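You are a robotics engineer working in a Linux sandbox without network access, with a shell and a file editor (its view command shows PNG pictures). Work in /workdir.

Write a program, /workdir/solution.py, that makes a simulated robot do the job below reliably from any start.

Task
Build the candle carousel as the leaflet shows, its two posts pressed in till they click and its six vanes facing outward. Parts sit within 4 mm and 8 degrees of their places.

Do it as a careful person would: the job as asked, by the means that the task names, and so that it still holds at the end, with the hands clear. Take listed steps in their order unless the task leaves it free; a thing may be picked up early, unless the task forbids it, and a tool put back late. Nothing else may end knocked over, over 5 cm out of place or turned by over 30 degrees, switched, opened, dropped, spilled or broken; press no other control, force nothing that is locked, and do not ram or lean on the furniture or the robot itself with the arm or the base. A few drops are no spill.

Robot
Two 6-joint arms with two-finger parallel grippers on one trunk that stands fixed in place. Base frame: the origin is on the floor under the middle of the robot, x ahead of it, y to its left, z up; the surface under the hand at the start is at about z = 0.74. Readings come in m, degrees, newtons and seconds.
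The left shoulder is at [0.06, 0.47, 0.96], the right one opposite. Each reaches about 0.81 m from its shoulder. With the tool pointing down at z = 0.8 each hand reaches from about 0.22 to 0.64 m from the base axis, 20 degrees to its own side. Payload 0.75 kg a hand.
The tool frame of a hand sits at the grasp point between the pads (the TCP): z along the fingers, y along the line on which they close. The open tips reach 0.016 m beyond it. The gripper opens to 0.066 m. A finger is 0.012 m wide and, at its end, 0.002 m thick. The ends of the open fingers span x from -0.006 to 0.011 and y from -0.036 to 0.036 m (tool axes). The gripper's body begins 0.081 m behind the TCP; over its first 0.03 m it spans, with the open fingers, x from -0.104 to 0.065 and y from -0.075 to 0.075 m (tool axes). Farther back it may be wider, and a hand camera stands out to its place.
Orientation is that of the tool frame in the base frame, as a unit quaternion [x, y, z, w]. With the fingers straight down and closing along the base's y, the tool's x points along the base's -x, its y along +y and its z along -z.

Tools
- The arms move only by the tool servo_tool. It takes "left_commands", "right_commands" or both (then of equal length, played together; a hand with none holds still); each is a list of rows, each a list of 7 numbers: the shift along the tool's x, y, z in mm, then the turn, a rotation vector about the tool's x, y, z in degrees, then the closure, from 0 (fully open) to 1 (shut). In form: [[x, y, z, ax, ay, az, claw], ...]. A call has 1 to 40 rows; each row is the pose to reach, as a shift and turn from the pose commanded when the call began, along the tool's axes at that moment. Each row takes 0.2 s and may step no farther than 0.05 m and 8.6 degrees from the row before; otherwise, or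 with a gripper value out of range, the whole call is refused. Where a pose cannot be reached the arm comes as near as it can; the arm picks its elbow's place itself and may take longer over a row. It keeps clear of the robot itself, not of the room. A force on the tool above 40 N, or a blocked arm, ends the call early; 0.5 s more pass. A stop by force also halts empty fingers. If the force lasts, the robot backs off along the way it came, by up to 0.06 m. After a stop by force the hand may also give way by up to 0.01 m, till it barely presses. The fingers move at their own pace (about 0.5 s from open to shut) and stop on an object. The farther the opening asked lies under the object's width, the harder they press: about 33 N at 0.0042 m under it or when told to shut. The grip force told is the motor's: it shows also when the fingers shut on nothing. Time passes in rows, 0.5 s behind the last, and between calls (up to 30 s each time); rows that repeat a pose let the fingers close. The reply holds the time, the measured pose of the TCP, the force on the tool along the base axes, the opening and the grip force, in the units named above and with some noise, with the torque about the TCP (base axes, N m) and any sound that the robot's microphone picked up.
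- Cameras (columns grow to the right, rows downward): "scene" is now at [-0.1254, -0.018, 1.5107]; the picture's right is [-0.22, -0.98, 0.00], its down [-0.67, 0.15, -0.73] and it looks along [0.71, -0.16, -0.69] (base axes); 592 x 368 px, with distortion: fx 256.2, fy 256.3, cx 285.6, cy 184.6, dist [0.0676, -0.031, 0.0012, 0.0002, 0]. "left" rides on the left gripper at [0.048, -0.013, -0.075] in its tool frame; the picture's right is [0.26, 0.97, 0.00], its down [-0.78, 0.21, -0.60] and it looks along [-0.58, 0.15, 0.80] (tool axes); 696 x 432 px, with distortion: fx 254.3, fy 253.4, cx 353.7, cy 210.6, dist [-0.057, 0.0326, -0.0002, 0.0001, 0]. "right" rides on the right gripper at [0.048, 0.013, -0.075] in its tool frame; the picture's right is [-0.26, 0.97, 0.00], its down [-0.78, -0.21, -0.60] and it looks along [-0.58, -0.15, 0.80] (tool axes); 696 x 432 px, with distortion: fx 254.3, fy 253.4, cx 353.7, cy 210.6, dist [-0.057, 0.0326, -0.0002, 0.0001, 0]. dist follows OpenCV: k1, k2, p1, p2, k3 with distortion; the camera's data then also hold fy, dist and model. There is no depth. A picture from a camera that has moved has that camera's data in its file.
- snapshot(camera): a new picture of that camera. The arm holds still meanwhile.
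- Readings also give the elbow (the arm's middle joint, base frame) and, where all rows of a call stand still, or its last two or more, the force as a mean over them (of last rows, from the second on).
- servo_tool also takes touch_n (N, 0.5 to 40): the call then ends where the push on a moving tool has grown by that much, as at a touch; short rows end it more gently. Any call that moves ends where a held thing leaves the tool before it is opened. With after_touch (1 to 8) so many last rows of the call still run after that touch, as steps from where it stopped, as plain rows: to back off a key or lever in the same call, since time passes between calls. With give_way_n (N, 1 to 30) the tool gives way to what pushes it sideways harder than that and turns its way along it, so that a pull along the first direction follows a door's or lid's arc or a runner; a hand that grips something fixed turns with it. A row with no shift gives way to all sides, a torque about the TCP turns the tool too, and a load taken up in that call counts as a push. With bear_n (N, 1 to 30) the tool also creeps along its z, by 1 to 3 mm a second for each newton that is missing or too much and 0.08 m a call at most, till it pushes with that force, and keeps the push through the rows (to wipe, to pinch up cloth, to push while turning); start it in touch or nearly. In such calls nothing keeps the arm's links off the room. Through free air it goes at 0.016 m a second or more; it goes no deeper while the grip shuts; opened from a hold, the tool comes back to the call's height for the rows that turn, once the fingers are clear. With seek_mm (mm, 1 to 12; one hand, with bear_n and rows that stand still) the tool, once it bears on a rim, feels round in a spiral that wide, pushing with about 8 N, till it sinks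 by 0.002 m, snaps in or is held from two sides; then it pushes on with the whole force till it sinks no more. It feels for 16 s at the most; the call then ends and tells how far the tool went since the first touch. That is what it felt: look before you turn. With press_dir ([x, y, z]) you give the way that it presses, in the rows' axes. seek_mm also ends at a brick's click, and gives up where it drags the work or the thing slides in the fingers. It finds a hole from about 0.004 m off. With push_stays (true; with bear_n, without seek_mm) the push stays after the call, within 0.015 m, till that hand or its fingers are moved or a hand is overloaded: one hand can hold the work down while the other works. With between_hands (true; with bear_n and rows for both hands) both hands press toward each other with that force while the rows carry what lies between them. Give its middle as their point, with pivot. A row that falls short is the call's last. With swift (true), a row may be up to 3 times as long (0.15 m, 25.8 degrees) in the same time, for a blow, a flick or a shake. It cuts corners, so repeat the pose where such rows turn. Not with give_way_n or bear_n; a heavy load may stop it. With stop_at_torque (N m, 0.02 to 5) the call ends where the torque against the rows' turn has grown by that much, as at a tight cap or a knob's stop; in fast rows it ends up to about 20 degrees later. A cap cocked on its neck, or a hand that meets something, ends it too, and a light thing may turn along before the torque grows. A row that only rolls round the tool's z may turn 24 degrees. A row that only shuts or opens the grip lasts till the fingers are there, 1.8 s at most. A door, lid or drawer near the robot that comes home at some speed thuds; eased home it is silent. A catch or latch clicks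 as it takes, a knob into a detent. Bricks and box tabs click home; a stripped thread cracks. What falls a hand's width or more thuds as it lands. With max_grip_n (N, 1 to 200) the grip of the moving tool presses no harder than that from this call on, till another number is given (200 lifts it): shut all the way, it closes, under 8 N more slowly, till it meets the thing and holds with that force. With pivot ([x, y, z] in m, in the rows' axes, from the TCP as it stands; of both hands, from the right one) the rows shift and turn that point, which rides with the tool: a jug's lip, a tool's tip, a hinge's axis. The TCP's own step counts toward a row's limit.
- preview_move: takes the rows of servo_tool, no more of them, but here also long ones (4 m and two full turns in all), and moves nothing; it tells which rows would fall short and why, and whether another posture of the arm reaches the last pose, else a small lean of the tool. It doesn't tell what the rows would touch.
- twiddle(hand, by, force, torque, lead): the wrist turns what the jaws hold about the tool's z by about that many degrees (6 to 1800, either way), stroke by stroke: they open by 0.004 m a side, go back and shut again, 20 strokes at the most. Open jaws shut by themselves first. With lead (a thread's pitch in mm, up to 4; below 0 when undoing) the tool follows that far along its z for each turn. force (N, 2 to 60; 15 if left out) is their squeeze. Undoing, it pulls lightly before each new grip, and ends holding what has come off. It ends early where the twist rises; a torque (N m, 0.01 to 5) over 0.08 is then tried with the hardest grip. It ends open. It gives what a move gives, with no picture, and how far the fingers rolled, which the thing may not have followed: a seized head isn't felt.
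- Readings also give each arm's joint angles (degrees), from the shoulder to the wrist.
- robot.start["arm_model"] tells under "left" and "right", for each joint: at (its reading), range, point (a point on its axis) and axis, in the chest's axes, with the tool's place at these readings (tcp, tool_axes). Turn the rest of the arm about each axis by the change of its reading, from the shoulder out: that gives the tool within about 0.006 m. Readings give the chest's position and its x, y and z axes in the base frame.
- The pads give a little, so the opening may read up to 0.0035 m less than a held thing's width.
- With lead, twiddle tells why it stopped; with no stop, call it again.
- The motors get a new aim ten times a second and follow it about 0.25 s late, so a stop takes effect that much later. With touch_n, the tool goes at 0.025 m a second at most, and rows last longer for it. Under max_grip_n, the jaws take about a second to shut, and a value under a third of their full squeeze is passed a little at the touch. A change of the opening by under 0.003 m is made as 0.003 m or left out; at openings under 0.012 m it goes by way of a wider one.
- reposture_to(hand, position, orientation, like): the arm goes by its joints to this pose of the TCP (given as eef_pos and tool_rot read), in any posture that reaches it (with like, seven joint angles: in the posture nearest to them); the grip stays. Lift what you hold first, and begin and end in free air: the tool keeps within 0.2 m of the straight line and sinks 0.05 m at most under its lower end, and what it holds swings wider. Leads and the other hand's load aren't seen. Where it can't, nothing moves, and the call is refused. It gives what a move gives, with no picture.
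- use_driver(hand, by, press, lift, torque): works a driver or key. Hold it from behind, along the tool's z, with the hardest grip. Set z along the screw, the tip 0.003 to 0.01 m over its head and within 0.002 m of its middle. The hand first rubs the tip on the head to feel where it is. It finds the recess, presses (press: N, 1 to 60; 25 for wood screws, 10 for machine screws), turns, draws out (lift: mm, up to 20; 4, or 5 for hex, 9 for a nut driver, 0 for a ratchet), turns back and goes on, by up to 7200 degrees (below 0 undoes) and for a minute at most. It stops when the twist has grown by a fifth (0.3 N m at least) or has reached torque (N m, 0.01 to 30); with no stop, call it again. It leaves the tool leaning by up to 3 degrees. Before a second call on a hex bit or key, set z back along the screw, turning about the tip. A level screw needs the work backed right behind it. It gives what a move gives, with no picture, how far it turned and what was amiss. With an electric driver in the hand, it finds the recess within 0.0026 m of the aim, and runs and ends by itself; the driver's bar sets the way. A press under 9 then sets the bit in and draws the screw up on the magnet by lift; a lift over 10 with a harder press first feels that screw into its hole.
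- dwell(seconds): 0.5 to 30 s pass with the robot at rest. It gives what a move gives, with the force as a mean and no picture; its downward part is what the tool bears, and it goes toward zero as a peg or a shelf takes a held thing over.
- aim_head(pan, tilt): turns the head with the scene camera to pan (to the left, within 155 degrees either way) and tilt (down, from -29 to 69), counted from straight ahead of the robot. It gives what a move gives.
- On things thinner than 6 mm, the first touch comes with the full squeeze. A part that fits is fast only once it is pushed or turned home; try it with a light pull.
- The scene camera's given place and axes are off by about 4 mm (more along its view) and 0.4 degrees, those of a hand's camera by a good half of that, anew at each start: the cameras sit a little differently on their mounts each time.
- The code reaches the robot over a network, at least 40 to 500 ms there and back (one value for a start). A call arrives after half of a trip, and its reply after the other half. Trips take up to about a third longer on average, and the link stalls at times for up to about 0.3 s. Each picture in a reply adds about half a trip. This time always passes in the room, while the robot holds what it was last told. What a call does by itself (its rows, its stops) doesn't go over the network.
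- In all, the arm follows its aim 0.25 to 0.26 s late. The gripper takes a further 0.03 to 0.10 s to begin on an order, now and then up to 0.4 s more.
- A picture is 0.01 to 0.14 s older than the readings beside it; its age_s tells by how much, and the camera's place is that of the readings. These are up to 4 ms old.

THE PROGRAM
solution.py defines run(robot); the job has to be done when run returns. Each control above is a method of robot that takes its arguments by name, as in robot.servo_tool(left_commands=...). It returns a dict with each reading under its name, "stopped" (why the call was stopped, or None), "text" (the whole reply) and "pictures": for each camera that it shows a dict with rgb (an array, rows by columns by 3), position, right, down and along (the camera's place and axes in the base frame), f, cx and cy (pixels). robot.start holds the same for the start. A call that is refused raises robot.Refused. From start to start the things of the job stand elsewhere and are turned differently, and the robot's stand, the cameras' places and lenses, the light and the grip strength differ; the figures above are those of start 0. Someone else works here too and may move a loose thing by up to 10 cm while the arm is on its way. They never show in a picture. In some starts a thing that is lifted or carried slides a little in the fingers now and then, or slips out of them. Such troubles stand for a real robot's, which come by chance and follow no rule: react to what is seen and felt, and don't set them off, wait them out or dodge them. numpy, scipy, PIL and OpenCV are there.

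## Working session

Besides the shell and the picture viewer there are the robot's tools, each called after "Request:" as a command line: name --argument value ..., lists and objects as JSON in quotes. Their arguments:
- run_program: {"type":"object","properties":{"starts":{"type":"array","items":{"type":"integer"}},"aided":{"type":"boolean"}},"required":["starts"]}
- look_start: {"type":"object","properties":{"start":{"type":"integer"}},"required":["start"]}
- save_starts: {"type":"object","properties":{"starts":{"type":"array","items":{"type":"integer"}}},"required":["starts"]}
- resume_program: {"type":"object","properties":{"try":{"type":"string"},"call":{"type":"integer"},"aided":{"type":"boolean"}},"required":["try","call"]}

Start 0 reads:
time_s: 0.0
left_eef_pos: [0.379, 0.1781, 1.0035]
left_tool_rot: [0.001, 1.0, 0.004, -0.003]
left_contact_force: [1.3, -0.8, 0.7]
left_wrist_torque: [0.0, -0.02, 0.03]
left_grip_width: 0.0659
left_grasp_force: 0.1
left_joint angles: [42.5, 15.2, 0.0, 80.6, -0.1, 84.8, 42.4]
left_elbow: [0.16, 0.3781, 1.2341]
right_eef_pos: [0.3248, -0.141, 1.0116]
right_tool_rot: [-0.001, 1.0, -0.005, -0.004]
right_contact_force: [0.6, -0.7, -0.6]
right_wrist_torque: [0.01, -0.02, 0.0]
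right_grip_width: 0.0659
right_grasp_force: 0.1
right_joint angles: [51.2, 13.1, 0.0, 82.1, 0.0, 85.5, 51.1]
right_elbow: [0.139, -0.3718, 1.239]
chest position: [-0.0001, 0.0001, 0.9598]
chest axes: [[1.0, 0.0, 0.0], [0.0, 1.0, 0.0], [0.0, 0.0, 1.0]]
head pan, tilt: [-12.4, 43.3]
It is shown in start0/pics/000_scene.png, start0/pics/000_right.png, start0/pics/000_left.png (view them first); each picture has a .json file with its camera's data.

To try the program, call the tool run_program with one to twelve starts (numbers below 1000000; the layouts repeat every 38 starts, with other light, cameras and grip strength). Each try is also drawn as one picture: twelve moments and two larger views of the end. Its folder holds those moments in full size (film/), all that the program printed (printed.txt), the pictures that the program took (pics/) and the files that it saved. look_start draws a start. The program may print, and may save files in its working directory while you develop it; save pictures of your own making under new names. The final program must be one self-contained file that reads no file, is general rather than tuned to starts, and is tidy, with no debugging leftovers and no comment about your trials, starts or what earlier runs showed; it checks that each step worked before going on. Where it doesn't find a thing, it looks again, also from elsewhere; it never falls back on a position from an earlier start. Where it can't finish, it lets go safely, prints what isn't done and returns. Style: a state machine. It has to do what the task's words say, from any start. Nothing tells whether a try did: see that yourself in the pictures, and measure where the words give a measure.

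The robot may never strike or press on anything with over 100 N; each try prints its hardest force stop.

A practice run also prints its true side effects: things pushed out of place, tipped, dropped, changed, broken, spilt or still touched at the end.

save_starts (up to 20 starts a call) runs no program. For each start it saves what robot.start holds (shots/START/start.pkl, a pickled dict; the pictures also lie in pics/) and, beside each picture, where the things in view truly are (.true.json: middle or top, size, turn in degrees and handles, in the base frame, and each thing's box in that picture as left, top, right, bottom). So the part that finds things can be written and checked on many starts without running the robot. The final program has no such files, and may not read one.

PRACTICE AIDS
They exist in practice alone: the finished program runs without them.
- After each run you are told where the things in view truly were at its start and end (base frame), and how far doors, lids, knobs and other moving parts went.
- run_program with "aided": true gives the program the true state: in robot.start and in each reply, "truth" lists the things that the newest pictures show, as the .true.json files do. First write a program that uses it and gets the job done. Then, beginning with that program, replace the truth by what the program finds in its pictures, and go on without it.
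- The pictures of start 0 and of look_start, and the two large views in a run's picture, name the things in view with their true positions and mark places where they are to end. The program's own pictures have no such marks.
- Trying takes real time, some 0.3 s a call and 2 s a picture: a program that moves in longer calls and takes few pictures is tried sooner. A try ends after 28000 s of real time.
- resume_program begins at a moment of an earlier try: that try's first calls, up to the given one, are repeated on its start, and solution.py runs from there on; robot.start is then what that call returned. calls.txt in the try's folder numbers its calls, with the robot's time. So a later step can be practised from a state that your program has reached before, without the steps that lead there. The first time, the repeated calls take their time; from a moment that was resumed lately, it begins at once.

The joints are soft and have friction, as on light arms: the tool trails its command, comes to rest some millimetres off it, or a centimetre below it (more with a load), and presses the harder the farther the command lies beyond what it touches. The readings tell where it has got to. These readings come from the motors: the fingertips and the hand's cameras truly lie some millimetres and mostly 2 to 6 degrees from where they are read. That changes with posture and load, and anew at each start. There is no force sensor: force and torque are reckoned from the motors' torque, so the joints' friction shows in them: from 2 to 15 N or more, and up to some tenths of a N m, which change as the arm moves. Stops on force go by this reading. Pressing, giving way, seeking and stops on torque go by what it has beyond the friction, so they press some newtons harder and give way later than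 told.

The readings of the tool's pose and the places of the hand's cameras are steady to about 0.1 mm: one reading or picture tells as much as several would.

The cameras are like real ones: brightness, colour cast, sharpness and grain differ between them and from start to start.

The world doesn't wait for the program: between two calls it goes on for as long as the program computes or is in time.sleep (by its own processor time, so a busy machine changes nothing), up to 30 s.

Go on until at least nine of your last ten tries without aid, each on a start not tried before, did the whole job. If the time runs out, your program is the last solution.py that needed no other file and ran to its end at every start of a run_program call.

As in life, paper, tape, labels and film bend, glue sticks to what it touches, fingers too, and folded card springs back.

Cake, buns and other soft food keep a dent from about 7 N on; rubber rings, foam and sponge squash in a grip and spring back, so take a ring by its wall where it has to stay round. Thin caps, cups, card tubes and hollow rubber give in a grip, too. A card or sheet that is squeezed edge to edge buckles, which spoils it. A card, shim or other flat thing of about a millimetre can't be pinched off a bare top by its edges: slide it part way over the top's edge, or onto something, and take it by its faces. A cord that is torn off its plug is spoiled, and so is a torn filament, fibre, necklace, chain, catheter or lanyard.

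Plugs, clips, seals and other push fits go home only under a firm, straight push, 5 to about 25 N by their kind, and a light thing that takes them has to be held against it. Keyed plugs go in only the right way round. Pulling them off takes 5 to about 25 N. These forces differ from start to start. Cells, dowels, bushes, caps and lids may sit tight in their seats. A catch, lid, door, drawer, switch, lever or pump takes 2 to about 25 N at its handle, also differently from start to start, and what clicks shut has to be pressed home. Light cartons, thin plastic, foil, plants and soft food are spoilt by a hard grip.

```bash
cd /workdir; ls -laR . | head -50; cat start0/pics/*.json; nproc; free -g; python3 -c "import cv2, scipy, numpy; print(cv2.__version__, scipy.__version__, numpy.__version__)"; python3 --version
```

```text
.:
total 16
drwxr-xr-x  4 agent agent 4096 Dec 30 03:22 .
drwxr-xr-x 22 root  root  4096 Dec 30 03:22 ..
drwxr-xr-x  2 agent agent 4096 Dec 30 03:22 pics
drwxr-xr-x  3 agent agent 4096 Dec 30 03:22 start0

./pics:
total 8
drwxr-xr-x 2 agent agent 4096 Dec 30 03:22 .
drwxr-xr-x 4 agent agent 4096 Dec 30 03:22 ..

./start0:
total 12
drwxr-xr-x 3 agent agent 4096 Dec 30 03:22 .
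drwxr-xr-x 4 agent agent 4096 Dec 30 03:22 ..
drwxr-xr-x 2 agent agent 4096 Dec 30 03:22 pics

./start0/pics:
total 1212
drwxr-xr-x 2 agent agent   4096 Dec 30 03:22 .
drwxr-xr-x 3 agent agent   4096 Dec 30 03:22 ..
-rw-r--r-- 1 agent agent    275 Jan  1  1970 000_left.json
-rw-r--r-- 1 agent agent 432724 Jan  1  1970 000_left.png
-rw-r--r-- 1 agent agent    278 Jan  1  1970 000_right.json
-rw-r--r-- 1 agent agent 470606 Jan  1  1970 000_right.png
-rw-r--r-- 1 agent agent    277 Jan  1  1970 000_scene.json
-rw-r--r-- 1 agent agent 312840 Jan  1  1970 000_scene.png
{"position": [0.3317, 0.1649, 1.0791], "right": [-0.2544, 0.9671, 0.0094], "down": [0.7805, 0.1996, 0.5924], "along": [0.5711, 0.158, -0.8056], "f": 254.3, "cx": 353.7, "cy": 210.6, "fy": 253.4, "dist": [-0.057, 0.0326, -0.0002, 0.0001, 0], "model": "radial", "age_s": 0.045}{"position": [0.2775, -0.1276, 1.087], "right": [0.2555, 0.9667, -0.0127], "down": [0.7797, -0.1983, 0.5939], "along": [0.5716, -0.1616, -0.8044], "f": 254.3, "cx": 353.7, "cy": 210.6, "fy": 253.4, "dist": [-0.057, 0.0326, -0.0002, 0.0001, 0], "model": "radial", "age_s": 0.041}{"position": [-0.1254, -0.018, 1.5107], "right": [-0.2151, -0.9766, 0.0], "down": [-0.6696, 0.1475, -0.7279], "along": [0.7109, -0.1566, -0.6856], "f": 256.2, "cx": 285.6, "cy": 184.6, "fy": 256.3, "dist": [0.0676, -0.031, 0.0012, 0.0002, 0], "model": "radial", "age_s": 0.032}2
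               total        used        free      shared  buff/cache   available
Mem:               3           0           3           0           0           3
Swap:              0           0           0
4.12.0 1.16.1 2.3.5
Python 3.13.15
```

View /workdir/start0/pics/000_scene.png

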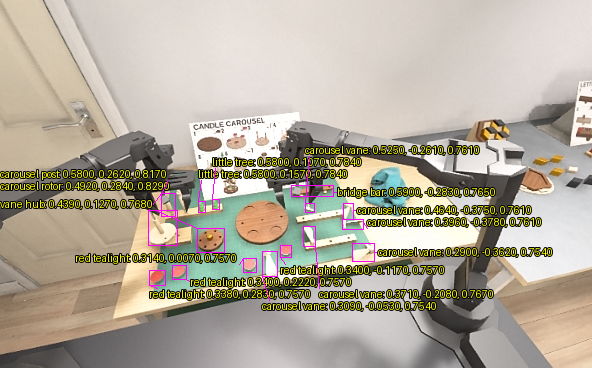

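View /workdir/start0/pics/000_right.png

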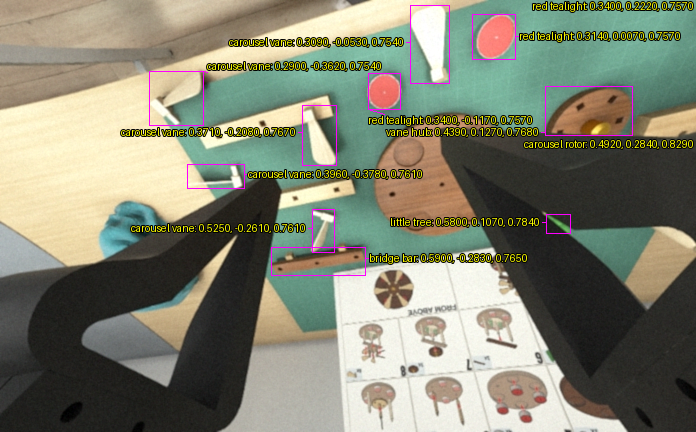

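View /workdir/start0/pics/000_left.png

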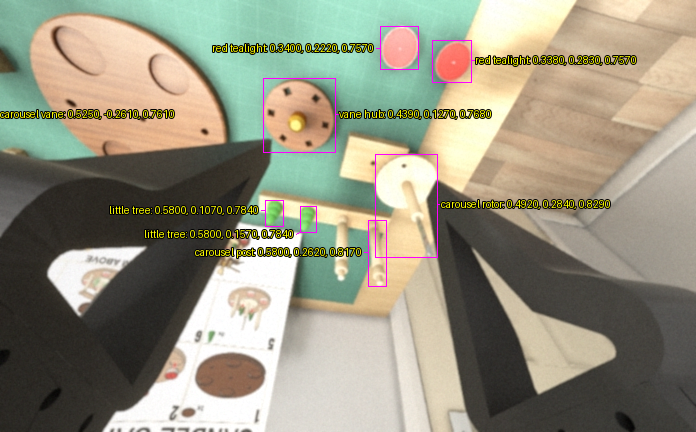

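Request:
save_starts --starts '[0,1,2,3,4,5,6,7,8,9,10,11,12,13,14,15,16,17,18,19]'

```text
shots/0: start.pkl, pics/000_scene.true.json, pics/000_right.true.json, pics/000_left.true.json
shots/1: start.pkl, pics/000_scene.true.json, pics/000_right.true.json, pics/000_left.true.json
shots/2: start.pkl, pics/000_scene.true.json, pics/000_right.true.json, pics/000_left.true.json
shots/3: start.pkl, pics/000_scene.true.json, pics/000_right.true.json, pics/000_left.true.json
shots/4: start.pkl, pics/000_scene.true.json, pics/000_right.true.json, pics/000_left.true.json
shots/5: start.pkl, pics/000_scene.true.json, pics/000_right.true.json, pics/000_left.true.json
shots/6: start.pkl, pics/000_scene.true.json, pics/000_right.true.json, pics/000_left.true.json
shots/7: start.pkl, pics/000_scene.true.json, pics/000_right.true.json, pics/000_left.true.json
shots/8: start.pkl, pics/000_scene.true.json, pics/000_right.true.json, pics/000_left.true.json
shots/9: start.pkl, pics/000_scene.true.json, pics/000_right.true.json, pics/000_left.true.json
shots/10: start.pkl, pics/000_scene.true.json, pics/000_right.true.json, pics/000_left.true.json
shots/11: start.pkl, pics/000_scene.true.json, pics/000_right.true.json, pics/000_left.true.json
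shots/12: start.pkl, pics/000_scene.true.json, pics/000_right.true.json, pics/000_left.true.json
shots/13: start.pkl, pics/000_scene.true.json, pics/000_right.true.json, pics/000_left.true.json
shots/14: start.pkl, pics/000_scene.true.json, pics/000_right.true.json, pics/000_left.true.json
shots/15: start.pkl, pics/000_scene.true.json, pics/000_right.true.json, pics/000_left.true.json
shots/16: start.pkl, pics/000_scene.true.json, pics/000_right.true.json, pics/000_left.true.json
shots/17: start.pkl, pics/000_scene.true.json, pics/000_right.true.json, pics/000_left.true.json
shots/18: start.pkl, pics/000_scene.true.json, pics/000_right.true.json, pics/000_left.true.json
shots/19: start.pkl, pics/000_scene.true.json, pics/000_right.true.json, pics/000_left.true.json
```

Request:
look_start --start 1

```text
time_s: 0.0
left_eef_pos: [0.3834, 0.1668, 0.9889]
left_tool_rot: [0.0, 1.0, 0.004, -0.004]
left_contact_force: [-0.6, -0.2, -0.1]
left_wrist_torque: [0.0, -0.03, 0.01]
left_grip_width: 0.066
left_grasp_force: 0.0
left_joint angles: [43.2, 17.8, 0.0, 79.6, 0.0, 83.3, 43.1]
left_elbow: [0.1679, 0.3692, 1.228]
right_eef_pos: [0.3345, -0.1147, 1.0367]
right_tool_rot: [-0.001, 1.0, -0.006, -0.004]
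right_contact_force: [0.6, -0.1, -0.1]
right_wrist_torque: [-0.02, 0.03, 0.0]
right_grip_width: 0.066
right_grasp_force: 0.0
right_joint angles: [52.3, 18.6, 0.0, 69.3, 0.1, 93.0, 52.2]
right_elbow: [0.153, -0.35, 1.225]
chest position: [0.0002, -0.0001, 0.9602]
chest axes: [[1.0, 0.0004, 0.0], [-0.0004, 1.0, 0.0], [0.0, 0.0, 1.0]]
head pan, tilt: [1.5, 52.9]
pictures: runs/002_start1/pics/000_scene.png, runs/002_start1/pics/000_right.png, runs/002_start1/pics/000_left.png
```

```bash
cd /workdir; ls -R shots/0 runs; python3 -c "
import pickle,json
s=pickle.load(open('shots/0/start.pkl','rb'))
for k,v in s.items():
    if k=='pictures':
        for c,p in v.items(): print(c,{a:(b if a!='rgb' else b.shape) for a,b in p.items()})
    else: print(k,repr(v))
for c in ['scene','left','right']:
    t=json.load(open(f'shots/0/pics/000_{c}.true.json'))
    print(c)
    for x in (t if isinstance(t,list) else t.items()): print('  ',x)
"
```

```text
runs:
002_start1

runs/002_start1:
pics

runs/002_start1/pics:
000_left.json
000_left.png
000_right.json
000_right.png
000_scene.json
000_scene.png

shots/0:
pics
start.pkl

shots/0/pics:
000_left.json
000_left.png
000_left.true.json
000_right.json
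000_right.png
000_right.true.json
000_scene.json
000_scene.png
000_scene.true.json
stopped None
text 'time_s: 0.0\nleft_eef_pos: [0.379, 0.1781, 1.0035]\nleft_tool_rot: [0.001, 1.0, 0.004, -0.003]\nleft_contact_force: [1.3, -0.8, 0.7]\nleft_wrist_torque: [0.0, -0.02, 0.03]\nleft_grip_width: 0.0659\nleft_grasp_force: 0.1\nleft_joint angles: [42.5, 15.2, 0.0, 80.6, -0.1, 84.8, 42.4]\nleft_elbow: [0.16, 0.3781, 1.2341]\nright_eef_pos: [0.3248, -0.141, 1.0116]\nright_tool_rot: [-0.001, 1.0, -0.005, -0.004]\nright_contact_force: [0.6, -0.7, -0.6]\nright_wrist_torque: [0.01, -0.02, 0.0]\nright_grip_width: 0.0659\nright_grasp_force: 0.1\nright_joint angles: [51.2, 13.1, 0.0, 82.1, 0.0, 85.5, 51.1]\nright_elbow: [0.139, -0.3718, 1.239]\nchest position: [-0.0001, 0.0001, 0.9598]\nchest axes: [[1.0, 0.0, 0.0], [0.0, 1.0, 0.0], [0.0, 0.0, 1.0]]\nhead pan, tilt: [-12.4, 43.3]'
time_s 0.0
left_eef_pos [0.379, 0.1781, 1.0035]
left_tool_rot [0.001, 1.0, 0.004, -0.003]
left_contact_force [1.3, -0.8, 0.7]
left_wrist_torque [0.0, -0.02, 0.03]
left_grip_width 0.0659
left_grasp_force 0.1
left_joint angles [42.5, 15.2, 0.0, 80.6, -0.1, 84.8, 42.4]
left_elbow [0.16, 0.3781, 1.2341]
right_eef_pos [0.3248, -0.141, 1.0116]
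right_tool_rot [-0.001, 1.0, -0.005, -0.004]
right_contact_force [0.6, -0.7, -0.6]
right_wrist_torque [0.01, -0.02, 0.0]
right_grip_width 0.0659
right_grasp_force 0.1
right_joint angles [51.2, 13.1, 0.0, 82.1, 0.0, 85.5, 51.1]
right_elbow [0.139, -0.3718, 1.239]
chest position [-0.0001, 0.0001, 0.9598]
chest axes [[1.0, 0.0, 0.0], [0.0, 1.0, 0.0], [0.0, 0.0, 1.0]]
head pan, tilt [-12.4, 43.3]
scene {'position': array([-0.1254, -0.018 ,  1.5107]), 'right': array([-0.2151, -0.9766,  0.    ]), 'down': array([-0.6696,  0.1475, -0.7279]), 'along': array([ 0.7109, -0.1566, -0.6856]), 'f': 256.2, 'cx': 285.6, 'cy': 184.6, 'fy': 256.3, 'dist': array([ 0.0676, -0.031 ,  0.0012,  0.0002,  0.    ]), 'model': 'radial', 'age_s': 0.032, 'rgb': (368, 592, 3)}
right {'position': array([ 0.2775, -0.1276,  1.087 ]), 'right': array([ 0.2555,  0.9667, -0.0127]), 'down': array([ 0.7797, -0.1983,  0.5939]), 'along': array([ 0.5716, -0.1616, -0.8044]), 'f': 254.3, 'cx': 353.7, 'cy': 210.6, 'fy': 253.4, 'dist': array([-0.057 ,  0.0326, -0.0002,  0.0001,  0.    ]), 'model': 'radial', 'age_s': 0.041, 'rgb': (432, 696, 3)}
left {'position': array([0.3317, 0.1649, 1.0791]), 'right': array([-0.2544,  0.9671,  0.0094]), 'down': array([0.7805, 0.1996, 0.5924]), 'along': array([ 0.5711,  0.158 , -0.8056]), 'f': 254.3, 'cx': 353.7, 'cy': 210.6, 'fy': 253.4, 'dist': array([-0.057 ,  0.0326, -0.0002,  0.0001,  0.    ]), 'model': 'radial', 'age_s': 0.045, 'rgb': (432, 696, 3)}
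arm_model {'left': {'at': [42.49, 15.19, 0.0, 80.64, -0.05, 84.85, 42.39], 'range': [[-175.0, 175.0], [-104.0, 70.0], [0.0, 0.0], [2.0, 178.0], [-175.0, 175.0], [-105.0, 126.0], [-175.0, 175.0]], 'point': [[0.06, 0.47, -0.0481], [0.06, 0.47, 0.0], [0.06, 0.47, 0.0], [0.1603, 0.3781, 0.2739], [0.3071, 0.2437, 0.2536], [0.3804, 0.1765, 0.2434], [0.3796, 0.1774, 0.1387]], 'axis': [[0.0, 0.0, -1.0], [0.6755, 0.7374, 0.0], [0.0, 0.0, 0.0], [0.6755, 0.7374, 0.0], [-0.7336, 0.672, 0.1016], [0.6755, 0.7373, 0.0009], [0.0082, -0.0087, 0.9999]], 'slides': [False, False, False, False, False, False, False], 'tcp': [0.3789, 0.1782, 0.0437], 'tool_axes': [[-1.0, 0.001, 0.0074], [0.0011, 1.0, 0.0087], [-0.0074, 0.0087, -0.9999]]}, 'right': {'at': [51.21, 13.1, 0.0, 82.14, -0.03, 85.49, 51.08], 'range': [[-175.0, 175.0], [-104.0, 70.0], [0.0, 0.0], [2.0, 178.0], [-175.0, 175.0], [-105.0, 126.0], [-175.0, 175.0]], 'point': [[0.06, -0.47, -0.048], [0.06, -0.47, 0.0], [0.06, -0.47, 0.0], [0.1389, -0.3718, 0.2787], [0.2637, -0.2165, 0.2604], [0.3261, -0.1389, 0.2513], [0.3253, -0.14, 0.1466]], 'axis': [[0.0, 0.0, 1.0], [-0.7794, 0.6265, 0.0], [0.0, 0.0, 0.0], [-0.7794, 0.6265, 0.0], [0.6239, 0.7762, -0.0913], [-0.7795, 0.6264, -0.0005], [-0.0075, -0.0102, -0.9999]], 'slides': [False, False, False, False, False, False, False], 'tcp': [0.3247, -0.141, 0.0516], 'tool_axes': [[-1.0, -0.0015, 0.0068], [-0.0015, 0.9999, -0.0102], [-0.0067, -0.0102, -0.9999]]}}
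scene
   ('time_s', 0.0)
   ('things', [{'name': 'red tealight', 'centre': [0.34, -0.117, 0.757], 'size': [0.038, 0.038, 0.016], 'yaw': -122.0, 'tilt': 0, 'foot_top_z': [0.749, 0.765], 'box': [280, 245, 291, 257]}, {'name': 'red tealight', 'centre': [0.314, 0.007, 0.757], 'size': [0.038, 0.038, 0.016], 'yaw': -6.0, 'tilt': 0, 'foot_top_z': [0.749, 0.765], 'box': [243, 258, 256, 272]}, {'name': 'red tealight', 'centre': [0.34, 0.222, 0.757], 'size': [0.038, 0.038, 0.016], 'yaw': -90.0, 'tilt': 0, 'foot_top_z': [0.749, 0.765], 'box': [172, 265, 186, 279]}, {'name': 'red tealight', 'centre': [0.338, 0.283, 0.757], 'size': [0.038, 0.038, 0.016], 'yaw': -96.0, 'tilt': 0, 'foot_top_z': [0.749, 0.765], 'box': [149, 270, 165, 285]}, {'name': 'carousel rotor', 'centre': [0.492, 0.284, 0.829], 'size': [0.086, 0.086, 0.16], 'yaw': 26.0, 'tilt': 0, 'foot_top_z': [0.749, 0.909], 'box': [148, 210, 177, 245]}, {'name': 'little tree', 'centre': [0.58, 0.157, 0.784], 'size': [0.024, 0.024, 0.052], 'yaw': -90.0, 'tilt': 0, 'foot_top_z': [0.758, 0.81], 'box': [198, 201, 205, 212]}, {'name': 'little tree', 'centre': [0.58, 0.107, 0.784], 'size': [0.024, 0.024, 0.052], 'yaw': -90.0, 'tilt': 0, 'foot_top_z': [0.758, 0.81], 'box': [212, 199, 219, 209]}, {'name': 'bridge bar', 'centre': [0.59, -0.283, 0.765], 'size': [0.17, 0.024, 0.009], 'yaw': -90.0, 'tilt': 0, 'foot_top_z': [0.761, 0.77], 'box': [291, 185, 333, 196]}, {'name': 'vane hub', 'centre': [0.439, 0.127, 0.768], 'size': [0.086, 0.085, 0.038], 'yaw': 90.0, 'tilt': 0, 'foot_top_z': [0.749, 0.787], 'box': [197, 228, 224, 252]}, {'name': 'carousel vane', 'centre': [0.371, -0.208, 0.767], 'size': [0.074, 0.033, 0.036], 'yaw': 0.0, 'tilt': 2, 'foot_top_z': [0.748, 0.786], 'box': [303, 226, 315, 246]}, {'name': 'carousel vane', 'centre': [0.29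, -0.362, 0.754], 'size': [0.074, 0.033, 0.036], 'yaw': 102.0, 'tilt': 79, 'foot_top_z': [0.734, 0.775], 'box': [352, 243, 374, 261]}, {'name': 'carousel vane', 'centre': [0.396, -0.378, 0.761], 'size': [0.074, 0.033, 0.036], 'yaw': -104.0, 'tilt': 90, 'foot_top_z': [0.739, 0.783], 'box': [342, 219, 363, 229]}, {'name': 'carousel vane', 'centre': [0.309, -0.053, 0.754], 'size': [0.074, 0.033, 0.036], 'yaw': -177.0, 'tilt': 34, 'foot_top_z': [0.719, 0.79], 'box': [262, 251, 277, 276]}, {'name': 'carousel vane', 'centre': [0.525, -0.261, 0.761], 'size': [0.074, 0.033, 0.036], 'yaw': -34.0, 'tilt': 90, 'foot_top_z': [0.739, 0.783], 'box': [305, 203, 314, 212]}, {'name': 'carousel vane', 'centre': [0.464, -0.375, 0.761], 'size': [0.074, 0.033, 0.036], 'yaw': 135.0, 'tilt': 90, 'foot_top_z': [0.739, 0.783], 'box': [343, 203, 353, 219]}, {'name': 'carousel post', 'centre': [0.58, 0.262, 0.817], 'size': [0.016, 0.016, 0.129], 'yaw': -90.0, 'tilt': 0, 'foot_top_z': [0.753, 0.882], 'box': [161, 193, 175, 216]}])
left
   ('time_s', 0.0)
   ('things', [{'name': 'red tealight', 'centre': [0.34, -0.117, 0.757], 'size': [0.038, 0.038, 0.016], 'yaw': -122.0, 'tilt': 0, 'foot_top_z': [0.749, 0.765]}, {'name': 'red tealight', 'centre': [0.314, 0.007, 0.757], 'size': [0.038, 0.038, 0.016], 'yaw': -6.0, 'tilt': 0, 'foot_top_z': [0.749, 0.765]}, {'name': 'red tealight', 'centre': [0.34, 0.222, 0.757], 'size': [0.038, 0.038, 0.016], 'yaw': -90.0, 'tilt': 0, 'foot_top_z': [0.749, 0.765], 'box': [380, 26, 418, 69]}, {'name': 'red tealight', 'centre': [0.338, 0.283, 0.757], 'size': [0.038, 0.038, 0.016], 'yaw': -96.0, 'tilt': 0, 'foot_top_z': [0.749, 0.765], 'box': [432, 40, 471, 82]}, {'name': 'carousel rotor', 'centre': [0.492, 0.284, 0.829], 'size': [0.086, 0.086, 0.16], 'yaw': 26.0, 'tilt':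 0, 'foot_top_z': [0.749, 0.909], 'box': [375, 154, 437, 257]}, {'name': 'little tree', 'centre': [0.58, 0.157, 0.784], 'size': [0.024, 0.024, 0.052], 'yaw': -90.0, 'tilt': 0, 'foot_top_z': [0.758, 0.81], 'box': [300, 206, 316, 232]}, {'name': 'little tree', 'centre': [0.58, 0.107, 0.784], 'size': [0.024, 0.024, 0.052], 'yaw': -90.0, 'tilt': 0, 'foot_top_z': [0.758, 0.81], 'box': [265, 200, 283, 226]}, {'name': 'bridge bar', 'centre': [0.59, -0.283, 0.765], 'size': [0.17, 0.024, 0.009], 'yaw': -90.0, 'tilt': 0, 'foot_top_z': [0.761, 0.77]}, {'name': 'vane hub', 'centre': [0.439, 0.127, 0.768], 'size': [0.086, 0.085, 0.038], 'yaw': 90.0, 'tilt': 0, 'foot_top_z': [0.749, 0.787], 'box': [263, 78, 335, 152]}, {'name': 'carousel vane', 'centre': [0.371, -0.208, 0.767], 'size': [0.074, 0.033, 0.036], 'yaw': 0.0, 'tilt': 2, 'foot_top_z': [0.748, 0.786]}, {'name': 'carousel vane', 'centre': [0.29, -0.362, 0.754], 'size': [0.074, 0.033, 0.036], 'yaw': 102.0, 'tilt': 79, 'foot_top_z': [0.734, 0.775]}, {'name': 'carousel vane', 'centre': [0.396, -0.378, 0.761], 'size': [0.074, 0.033, 0.036], 'yaw': -104.0, 'tilt': 90, 'foot_top_z': [0.739, 0.783]}, {'name': 'carousel vane', 'centre': [0.309, -0.053, 0.754], 'size': [0.074, 0.033, 0.036], 'yaw': -177.0, 'tilt': 34, 'foot_top_z': [0.719, 0.79]}, {'name': 'carousel vane', 'centre': [0.525, -0.261, 0.761], 'size': [0.074, 0.033, 0.036], 'yaw': -34.0, 'tilt': 90, 'foot_top_z': [0.739, 0.783], 'box': [-27, 90, -12, 134]}, {'name': 'carousel vane', 'centre': [0.464, -0.375, 0.761], 'size': [0.074, 0.033, 0.036], 'yaw': 135.0, 'tilt': 90, 'foot_top_z': [0.739, 0.783]}, {'name': 'carousel post', 'centre': [0.58, 0.262, 0.817], 'size': [0.016, 0.016, 0.129], 'yaw': -90.0, 'tilt': 0, 'foot_top_z': [0.753, 0.882], 'box': [368, 220, 386, 286]}])
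right
   ('time_s', 0.0)
   ('things', [{'name': 'red tealight', 'centre': [0.34, -0.117, 0.757], 'size': [0.038, 0.038, 0.016], 'yaw': -122.0, 'tilt': 0, 'foot_top_z': [0.749, 0.765], 'box': [368, 73, 400, 109]}, {'name': 'red tealight', 'centre': [0.314, 0.007, 0.757], 'size': [0.038, 0.038, 0.016], 'yaw': -6.0, 'tilt': 0, 'foot_top_z': [0.749, 0.765], 'box': [472, 14, 515, 59]}, {'name': 'red tealight', 'centre': [0.34, 0.222, 0.757], 'size': [0.038, 0.038, 0.016], 'yaw': -90.0, 'tilt': 0, 'foot_top_z': [0.749, 0.765], 'box': [707, -42, 759, 17]}, {'name': 'red tealight', 'centre': [0.338, 0.283, 0.757], 'size': [0.038, 0.038, 0.016], 'yaw': -96.0, 'tilt': 0, 'foot_top_z': [0.749, 0.765]}, {'name': 'carousel rotor', 'centre': [0.492, 0.284, 0.829], 'size': [0.086, 0.086, 0.16], 'yaw': 26.0, 'tilt': 0, 'foot_top_z': [0.749, 0.909], 'box': [699, 109, 733, 131]}, {'name': 'little tree', 'centre': [0.58, 0.157, 0.784], 'size': [0.024, 0.024, 0.052], 'yaw': -90.0, 'tilt': 0, 'foot_top_z': [0.758, 0.81]}, {'name': 'little tree', 'centre': [0.58, 0.107, 0.784], 'size': [0.024, 0.024, 0.052], 'yaw': -90.0, 'tilt': 0, 'foot_top_z': [0.758, 0.81], 'box': [546, 214, 570, 233]}, {'name': 'bridge bar', 'centre': [0.59, -0.283, 0.765], 'size': [0.17, 0.024, 0.009], 'yaw': -90.0, 'tilt': 0, 'foot_top_z': [0.761, 0.77], 'box': [271, 247, 365, 275]}, {'name': 'vane hub', 'centre': [0.439, 0.127, 0.768], 'size': [0.086, 0.085, 0.038], 'yaw': 90.0, 'tilt': 0, 'foot_top_z': [0.749, 0.787], 'box': [545, 86, 632, 135]}, {'name': 'carousel vane', 'centre': [0.371, -0.208, 0.767], 'size': [0.074, 0.033, 0.036], 'yaw': 0.0, 'tilt': 2, 'foot_top_z': [0.748, 0.786], 'box': [302, 105, 336, 165]}, {'name': 'carousel vane', 'centre': [0.29, -0.362, 0.754], 'size': [0.074, 0.033, 0.036], 'yaw': 102.0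, 'tilt': 79, 'foot_top_z': [0.734, 0.775], 'box': [149, 71, 203, 125]}, {'name': 'carousel vane', 'centre': [0.396, -0.378, 0.761], 'size': [0.074, 0.033, 0.036], 'yaw': -104.0, 'tilt': 90, 'foot_top_z': [0.739, 0.783], 'box': [187, 164, 244, 188]}, {'name': 'carousel vane', 'centre': [0.309, -0.053, 0.754], 'size': [0.074, 0.033, 0.036], 'yaw': -177.0, 'tilt': 34, 'foot_top_z': [0.719, 0.79], 'box': [410, 5, 449, 83]}, {'name': 'carousel vane', 'centre': [0.525, -0.261, 0.761], 'size': [0.074, 0.033, 0.036], 'yaw': -34.0, 'tilt': 90, 'foot_top_z': [0.739, 0.783], 'box': [312, 209, 334, 252]}, {'name': 'carousel vane', 'centre': [0.464, -0.375, 0.761], 'size': [0.074, 0.033, 0.036], 'yaw': 135.0, 'tilt': 90, 'foot_top_z': [0.739, 0.783]}, {'name': 'carousel post', 'centre': [0.58, 0.262, 0.817], 'size': [0.016, 0.016, 0.129], 'yaw': -90.0, 'tilt': 0, 'foot_top_z': [0.753, 0.882]}])
```

View /workdir/runs/002_start1/pics/000_scene.png

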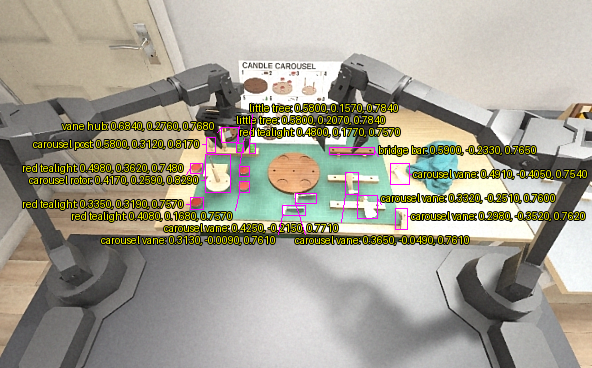

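```bash
cd /workdir; cat > dump.py <<'E'
import json,sys
for s in map(int,sys.argv[1:]):
    seen={}
    for c in ['scene','left','right']:
        t=json.load(open(f'shots/{s}/pics/000_{c}.true.json'))
        for x in t['things']: seen[(x['name'],tuple(x['centre']))]=x
    print('--',s)
    for k in sorted(seen):
        x=seen[k]; print('  ',x['name'],x['centre'],x['yaw'],x['tilt'],{a:b for a,b in x.items() if a not in('name','centre','yaw','tilt','size','box','foot_top_z')} or '', x['size'] if x['name'] not in ('red tealight','carousel vane','carousel post','little tree','vane hub','bridge bar','carousel rotor') else '')
E
python3 dump.py 1 2 3 4 5
python3 -c "
from PIL import Image
im=Image.new('RGB',(1600,1500))
for i in range(6):
    a=Image.open(f'shots/{i}/pics/000_scene.png').crop((100,50,500,300)).resize((800,500),Image.LANCZOS)
    im.paste(a,((i%2)*800,(i//2)*500))
im.save('pics/m.png')
"
```

```text
-- 1
   bridge bar [0.59, -0.233, 0.765] -90.0 0  
   carousel post [0.58, 0.312, 0.817] -90.0 0  
   carousel rotor [0.417, 0.259, 0.829] 91.0 0  
   carousel vane [0.298, -0.352, 0.762] 155.0 107  
   carousel vane [0.313, -0.009, 0.761] -95.0 90  
   carousel vane [0.332, -0.251, 0.76] -163.0 27  
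   carousel vane [0.365, -0.049, 0.761] -91.0 90  
   carousel vane [0.425, -0.215, 0.771] 6.0 90  
   carousel vane [0.491, -0.405, 0.754] -144.0 151  
   little tree [0.58, 0.157, 0.784] -90.0 0  
   little tree [0.58, 0.207, 0.784] -90.0 0  
   red tealight [0.335, 0.319, 0.757] 109.0 0  
   red tealight [0.408, 0.168, 0.757] 31.0 0  
   red tealight [0.48, 0.177, 0.757] 83.0 0  
   red tealight [0.498, 0.362, 0.748] -93.0 0  
   vane hub [0.684, 0.276, 0.768] -56.0 0  
-- 2
   bridge bar [0.59, -0.183, 0.765] -90.0 0  
   carousel post [0.58, 0.362, 0.817] -90.0 0  
   carousel rotor [0.475, 0.332, 0.829] -90.0 0  
   carousel vane [0.323, 0.009, 0.761] -67.0 90  
   carousel vane [0.333, -0.315, 0.753] -2.0 57  
   carousel vane [0.385, -0.153, 0.761] 99.0 90  
   carousel vane [0.486, -0.108, 0.767] 0.0 2  
   carousel vane [0.51, -0.186, 0.761] 100.0 90  
   carousel vane [0.529, -0.332, 0.749] -18.0 67  
   little tree [0.58, 0.207, 0.784] -90.0 0  
   little tree [0.58, 0.257, 0.784] -90.0 0  
   red tealight [0.302, 0.312, 0.757] 93.0 0  
   red tealight [0.316, 0.1, 0.757] 141.0 0  
   red tealight [0.363, 0.353, 0.757] -139.0 0  
   red tealight [0.584, 0.408, 0.753] -7.0 16  
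   vane hub [0.495, 0.217, 0.768] -90.0 0  
-- 3
   bridge bar [0.59, -0.383, 0.765] -90.0 0  
   carousel post [0.58, 0.162, 0.817] -90.0 0  
   carousel rotor [0.472, 0.234, 0.814] -33.0 24  
   carousel vane [0.322, -0.383, 0.764] -64.0 42  
   carousel vane [0.332, -0.507, 0.755] 33.0 70  
   carousel vane [0.341, -0.222, 0.761] -128.0 90  
   carousel vane [0.392, -0.33, 0.761] 123.0 90  
   carousel vane [0.513, -0.462, 0.761] -143.0 90  
   carousel vane [0.689, -0.439, 0.761] -71.0 90  
   little tree [0.58, 0.007, 0.784] -90.0 0  
   little tree [0.58, 0.057, 0.784] -90.0 0  
   red tealight [0.321, -0.026, 0.757] -140.0 0  
   red tealight [0.323, 0.116, 0.757] -141.0 0  
   red tealight [0.326, -0.09, 0.757] 85.0 0  
   red tealight [0.42, 0.106, 0.757] -95.0 0  
   vane hub [0.495, 0.017, 0.768] -90.0 0  
-- 4
   bridge bar [0.59, -0.283, 0.765] -90.0 0  
   carousel post [0.58, 0.262, 0.817] -90.0 0  
   carousel rotor [0.475, 0.232, 0.829] -90.0 0  
   carousel vane [0.321, -0.08, 0.761] 14.0 90  
   carousel vane [0.334, -0.338, 0.76] -156.0 26  
   carousel vane [0.398, -0.273, 0.761] -160.0 90  
   carousel vane [0.485, -0.401, 0.754] -141.0 74  
   carousel vane [0.486, -0.273, 0.767] 0.0 2  
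   carousel vane [0.486, -0.208, 0.767] 0.0 2  
   little tree [0.58, 0.107, 0.784] -90.0 0  
   little tree [0.58, 0.157, 0.784] -90.0 0  
   red tealight [0.33, 0.252, 0.757] 12.0 0  
   red tealight [0.336, 0.184, 0.757] -126.0 0  
   red tealight [0.34, 0.046, 0.757] 22.0 0  
   red tealight [0.443, 0.31, 0.752] 6.0 15  
   vane hub [0.495, 0.117, 0.768] -90.0 0  
-- 5
   bridge bar [0.59, -0.183, 0.765] -90.0 0  
   carousel post [0.58, 0.362, 0.817] -90.0 0  
   carousel rotor [0.482, 0.379, 0.829] -41.0 0  
   carousel vane [0.323, -0.068, 0.757] -131.0 22  
   carousel vane [0.363, -0.249, 0.759] 36.0 37  
   carousel vane [0.371, -0.173, 0.767] 0.0 2  
   carousel vane [0.455, -0.108, 0.766] -90.0 3  
   carousel vane [0.484, -0.301, 0.761] -28.0 90  
   carousel vane [0.531, -0.222, 0.761] -141.0 90  
   little tree [0.58, 0.207, 0.784] -90.0 0  
   little tree [0.58, 0.257, 0.784] -90.0 0  
   red tealight [0.306, 0.021, 0.757] 179.0 0  
   red tealight [0.324, 0.149, 0.757] 43.0 0  
   red tealight [0.35, 0.222, 0.757] -62.0 0  
   red tealight [0.361, 0.385, 0.757] 63.0 0  
   vane hub [0.495, 0.217, 0.768] -90.0 0  
```

View /workdir/pics/m.png

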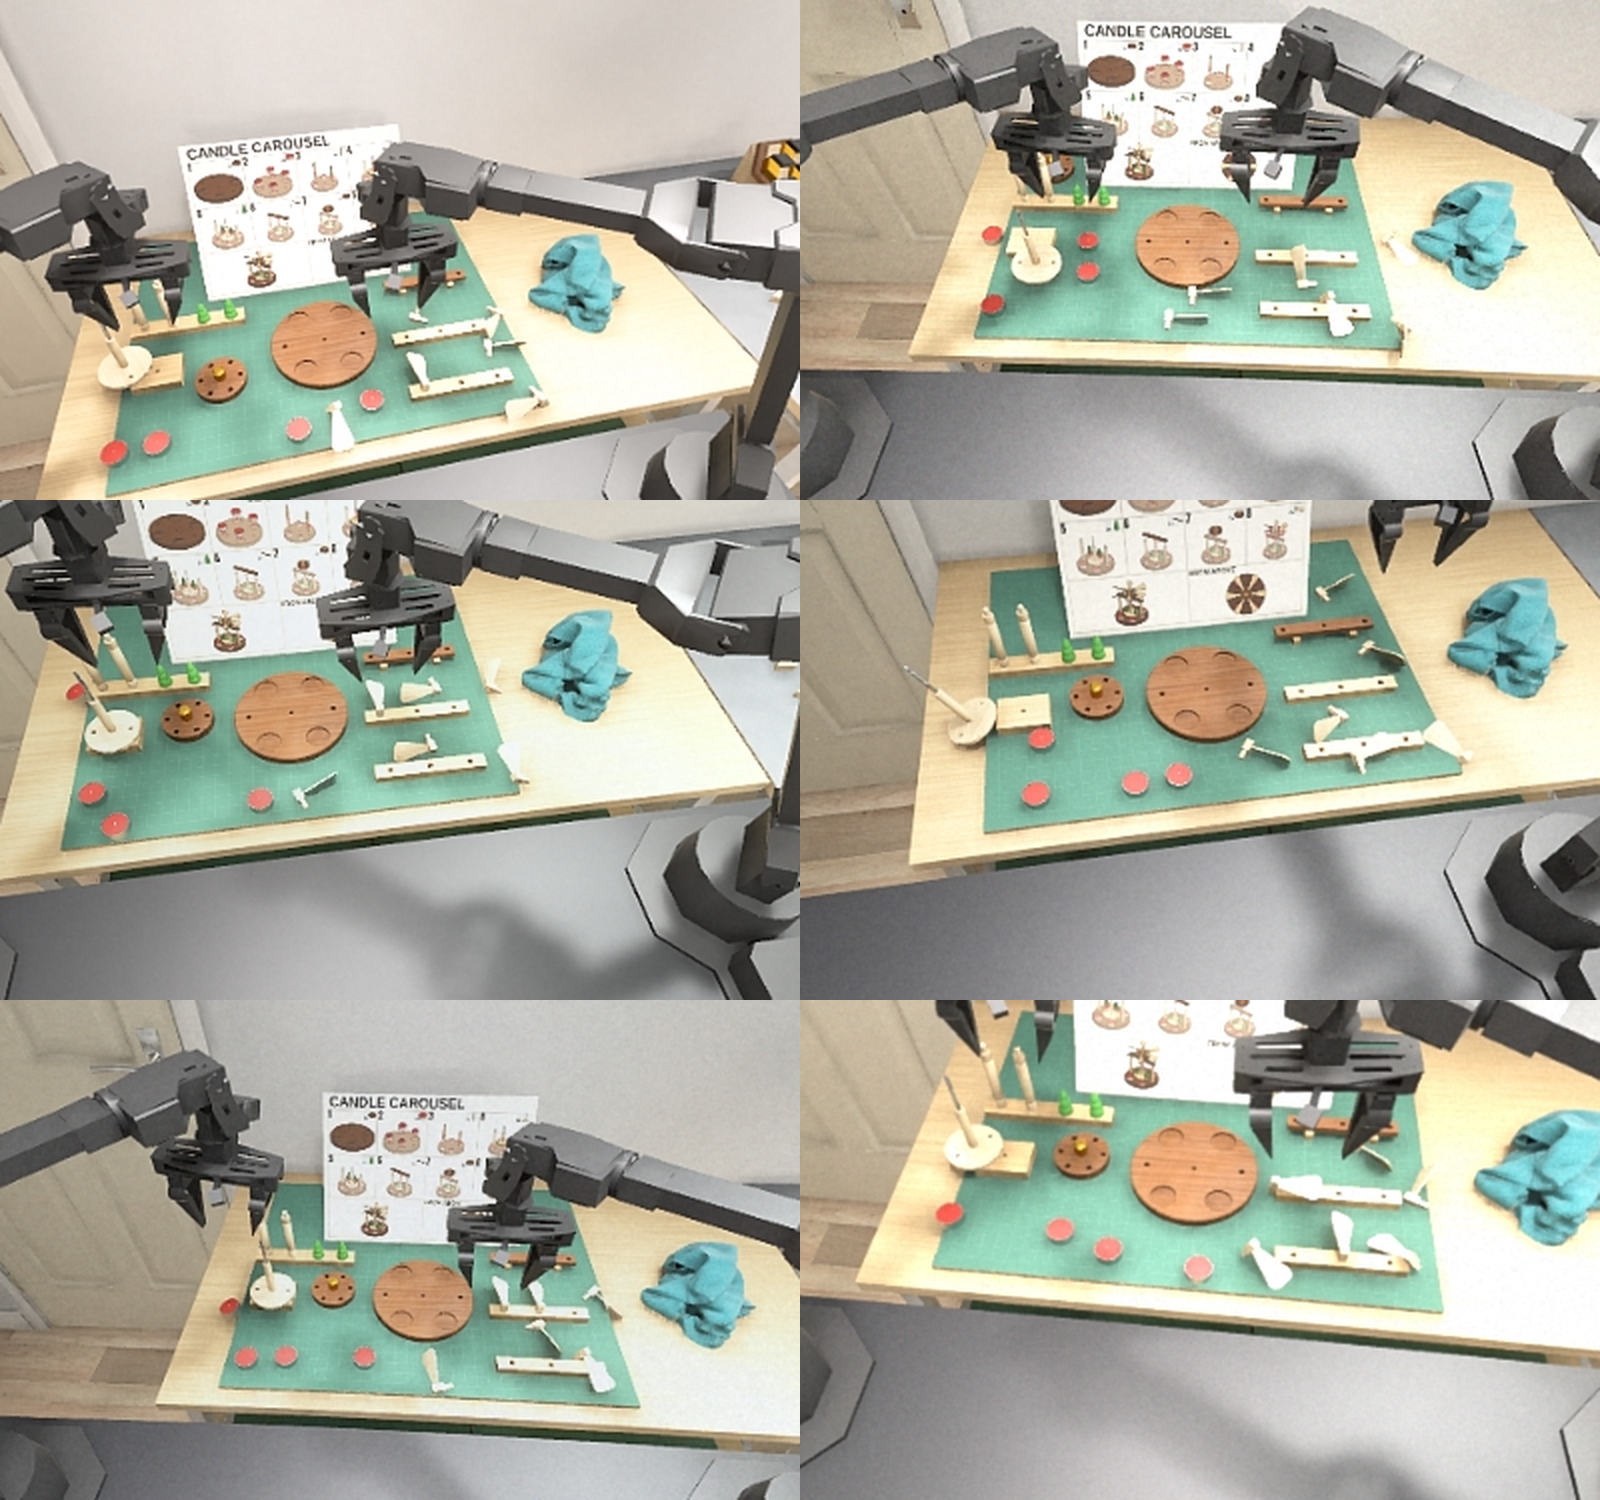

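Request:
save_starts --starts '[20,21,22,23,24,25,26,27,28,29,30,31,32,33,34,35,36,37]'

```text
shots/20: start.pkl, pics/000_scene.true.json, pics/000_right.true.json, pics/000_left.true.json
shots/21: start.pkl, pics/000_scene.true.json, pics/000_right.true.json, pics/000_left.true.json
shots/22: start.pkl, pics/000_scene.true.json, pics/000_right.true.json, pics/000_left.true.json
shots/23: start.pkl, pics/000_scene.true.json, pics/000_right.true.json, pics/000_left.true.json
shots/24: start.pkl, pics/000_scene.true.json, pics/000_right.true.json, pics/000_left.true.json
shots/25: start.pkl, pics/000_scene.true.json, pics/000_right.true.json, pics/000_left.true.json
shots/26: start.pkl, pics/000_scene.true.json, pics/000_right.true.json, pics/000_left.true.json
shots/27: start.pkl, pics/000_scene.true.json, pics/000_right.true.json, pics/000_left.true.json
shots/28: start.pkl, pics/000_scene.true.json, pics/000_right.true.json, pics/000_left.true.json
shots/29: start.pkl, pics/000_scene.true.json, pics/000_right.true.json, pics/000_left.true.json
shots/30: start.pkl, pics/000_scene.true.json, pics/000_right.true.json, pics/000_left.true.json
shots/31: start.pkl, pics/000_scene.true.json, pics/000_right.true.json, pics/000_left.true.json
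shots/32: start.pkl, pics/000_scene.true.json, pics/000_right.true.json, pics/000_left.true.json
shots/33: start.pkl, pics/000_scene.true.json, pics/000_right.true.json, pics/000_left.true.json
shots/34: start.pkl, pics/000_scene.true.json, pics/000_right.true.json, pics/000_left.true.json
shots/35: start.pkl, pics/000_scene.true.json, pics/000_right.true.json, pics/000_left.true.json
shots/36: start.pkl, pics/000_scene.true.json, pics/000_right.true.json, pics/000_left.true.json
shots/37: start.pkl, pics/000_scene.true.json, pics/000_right.true.json, pics/000_left.true.json
```

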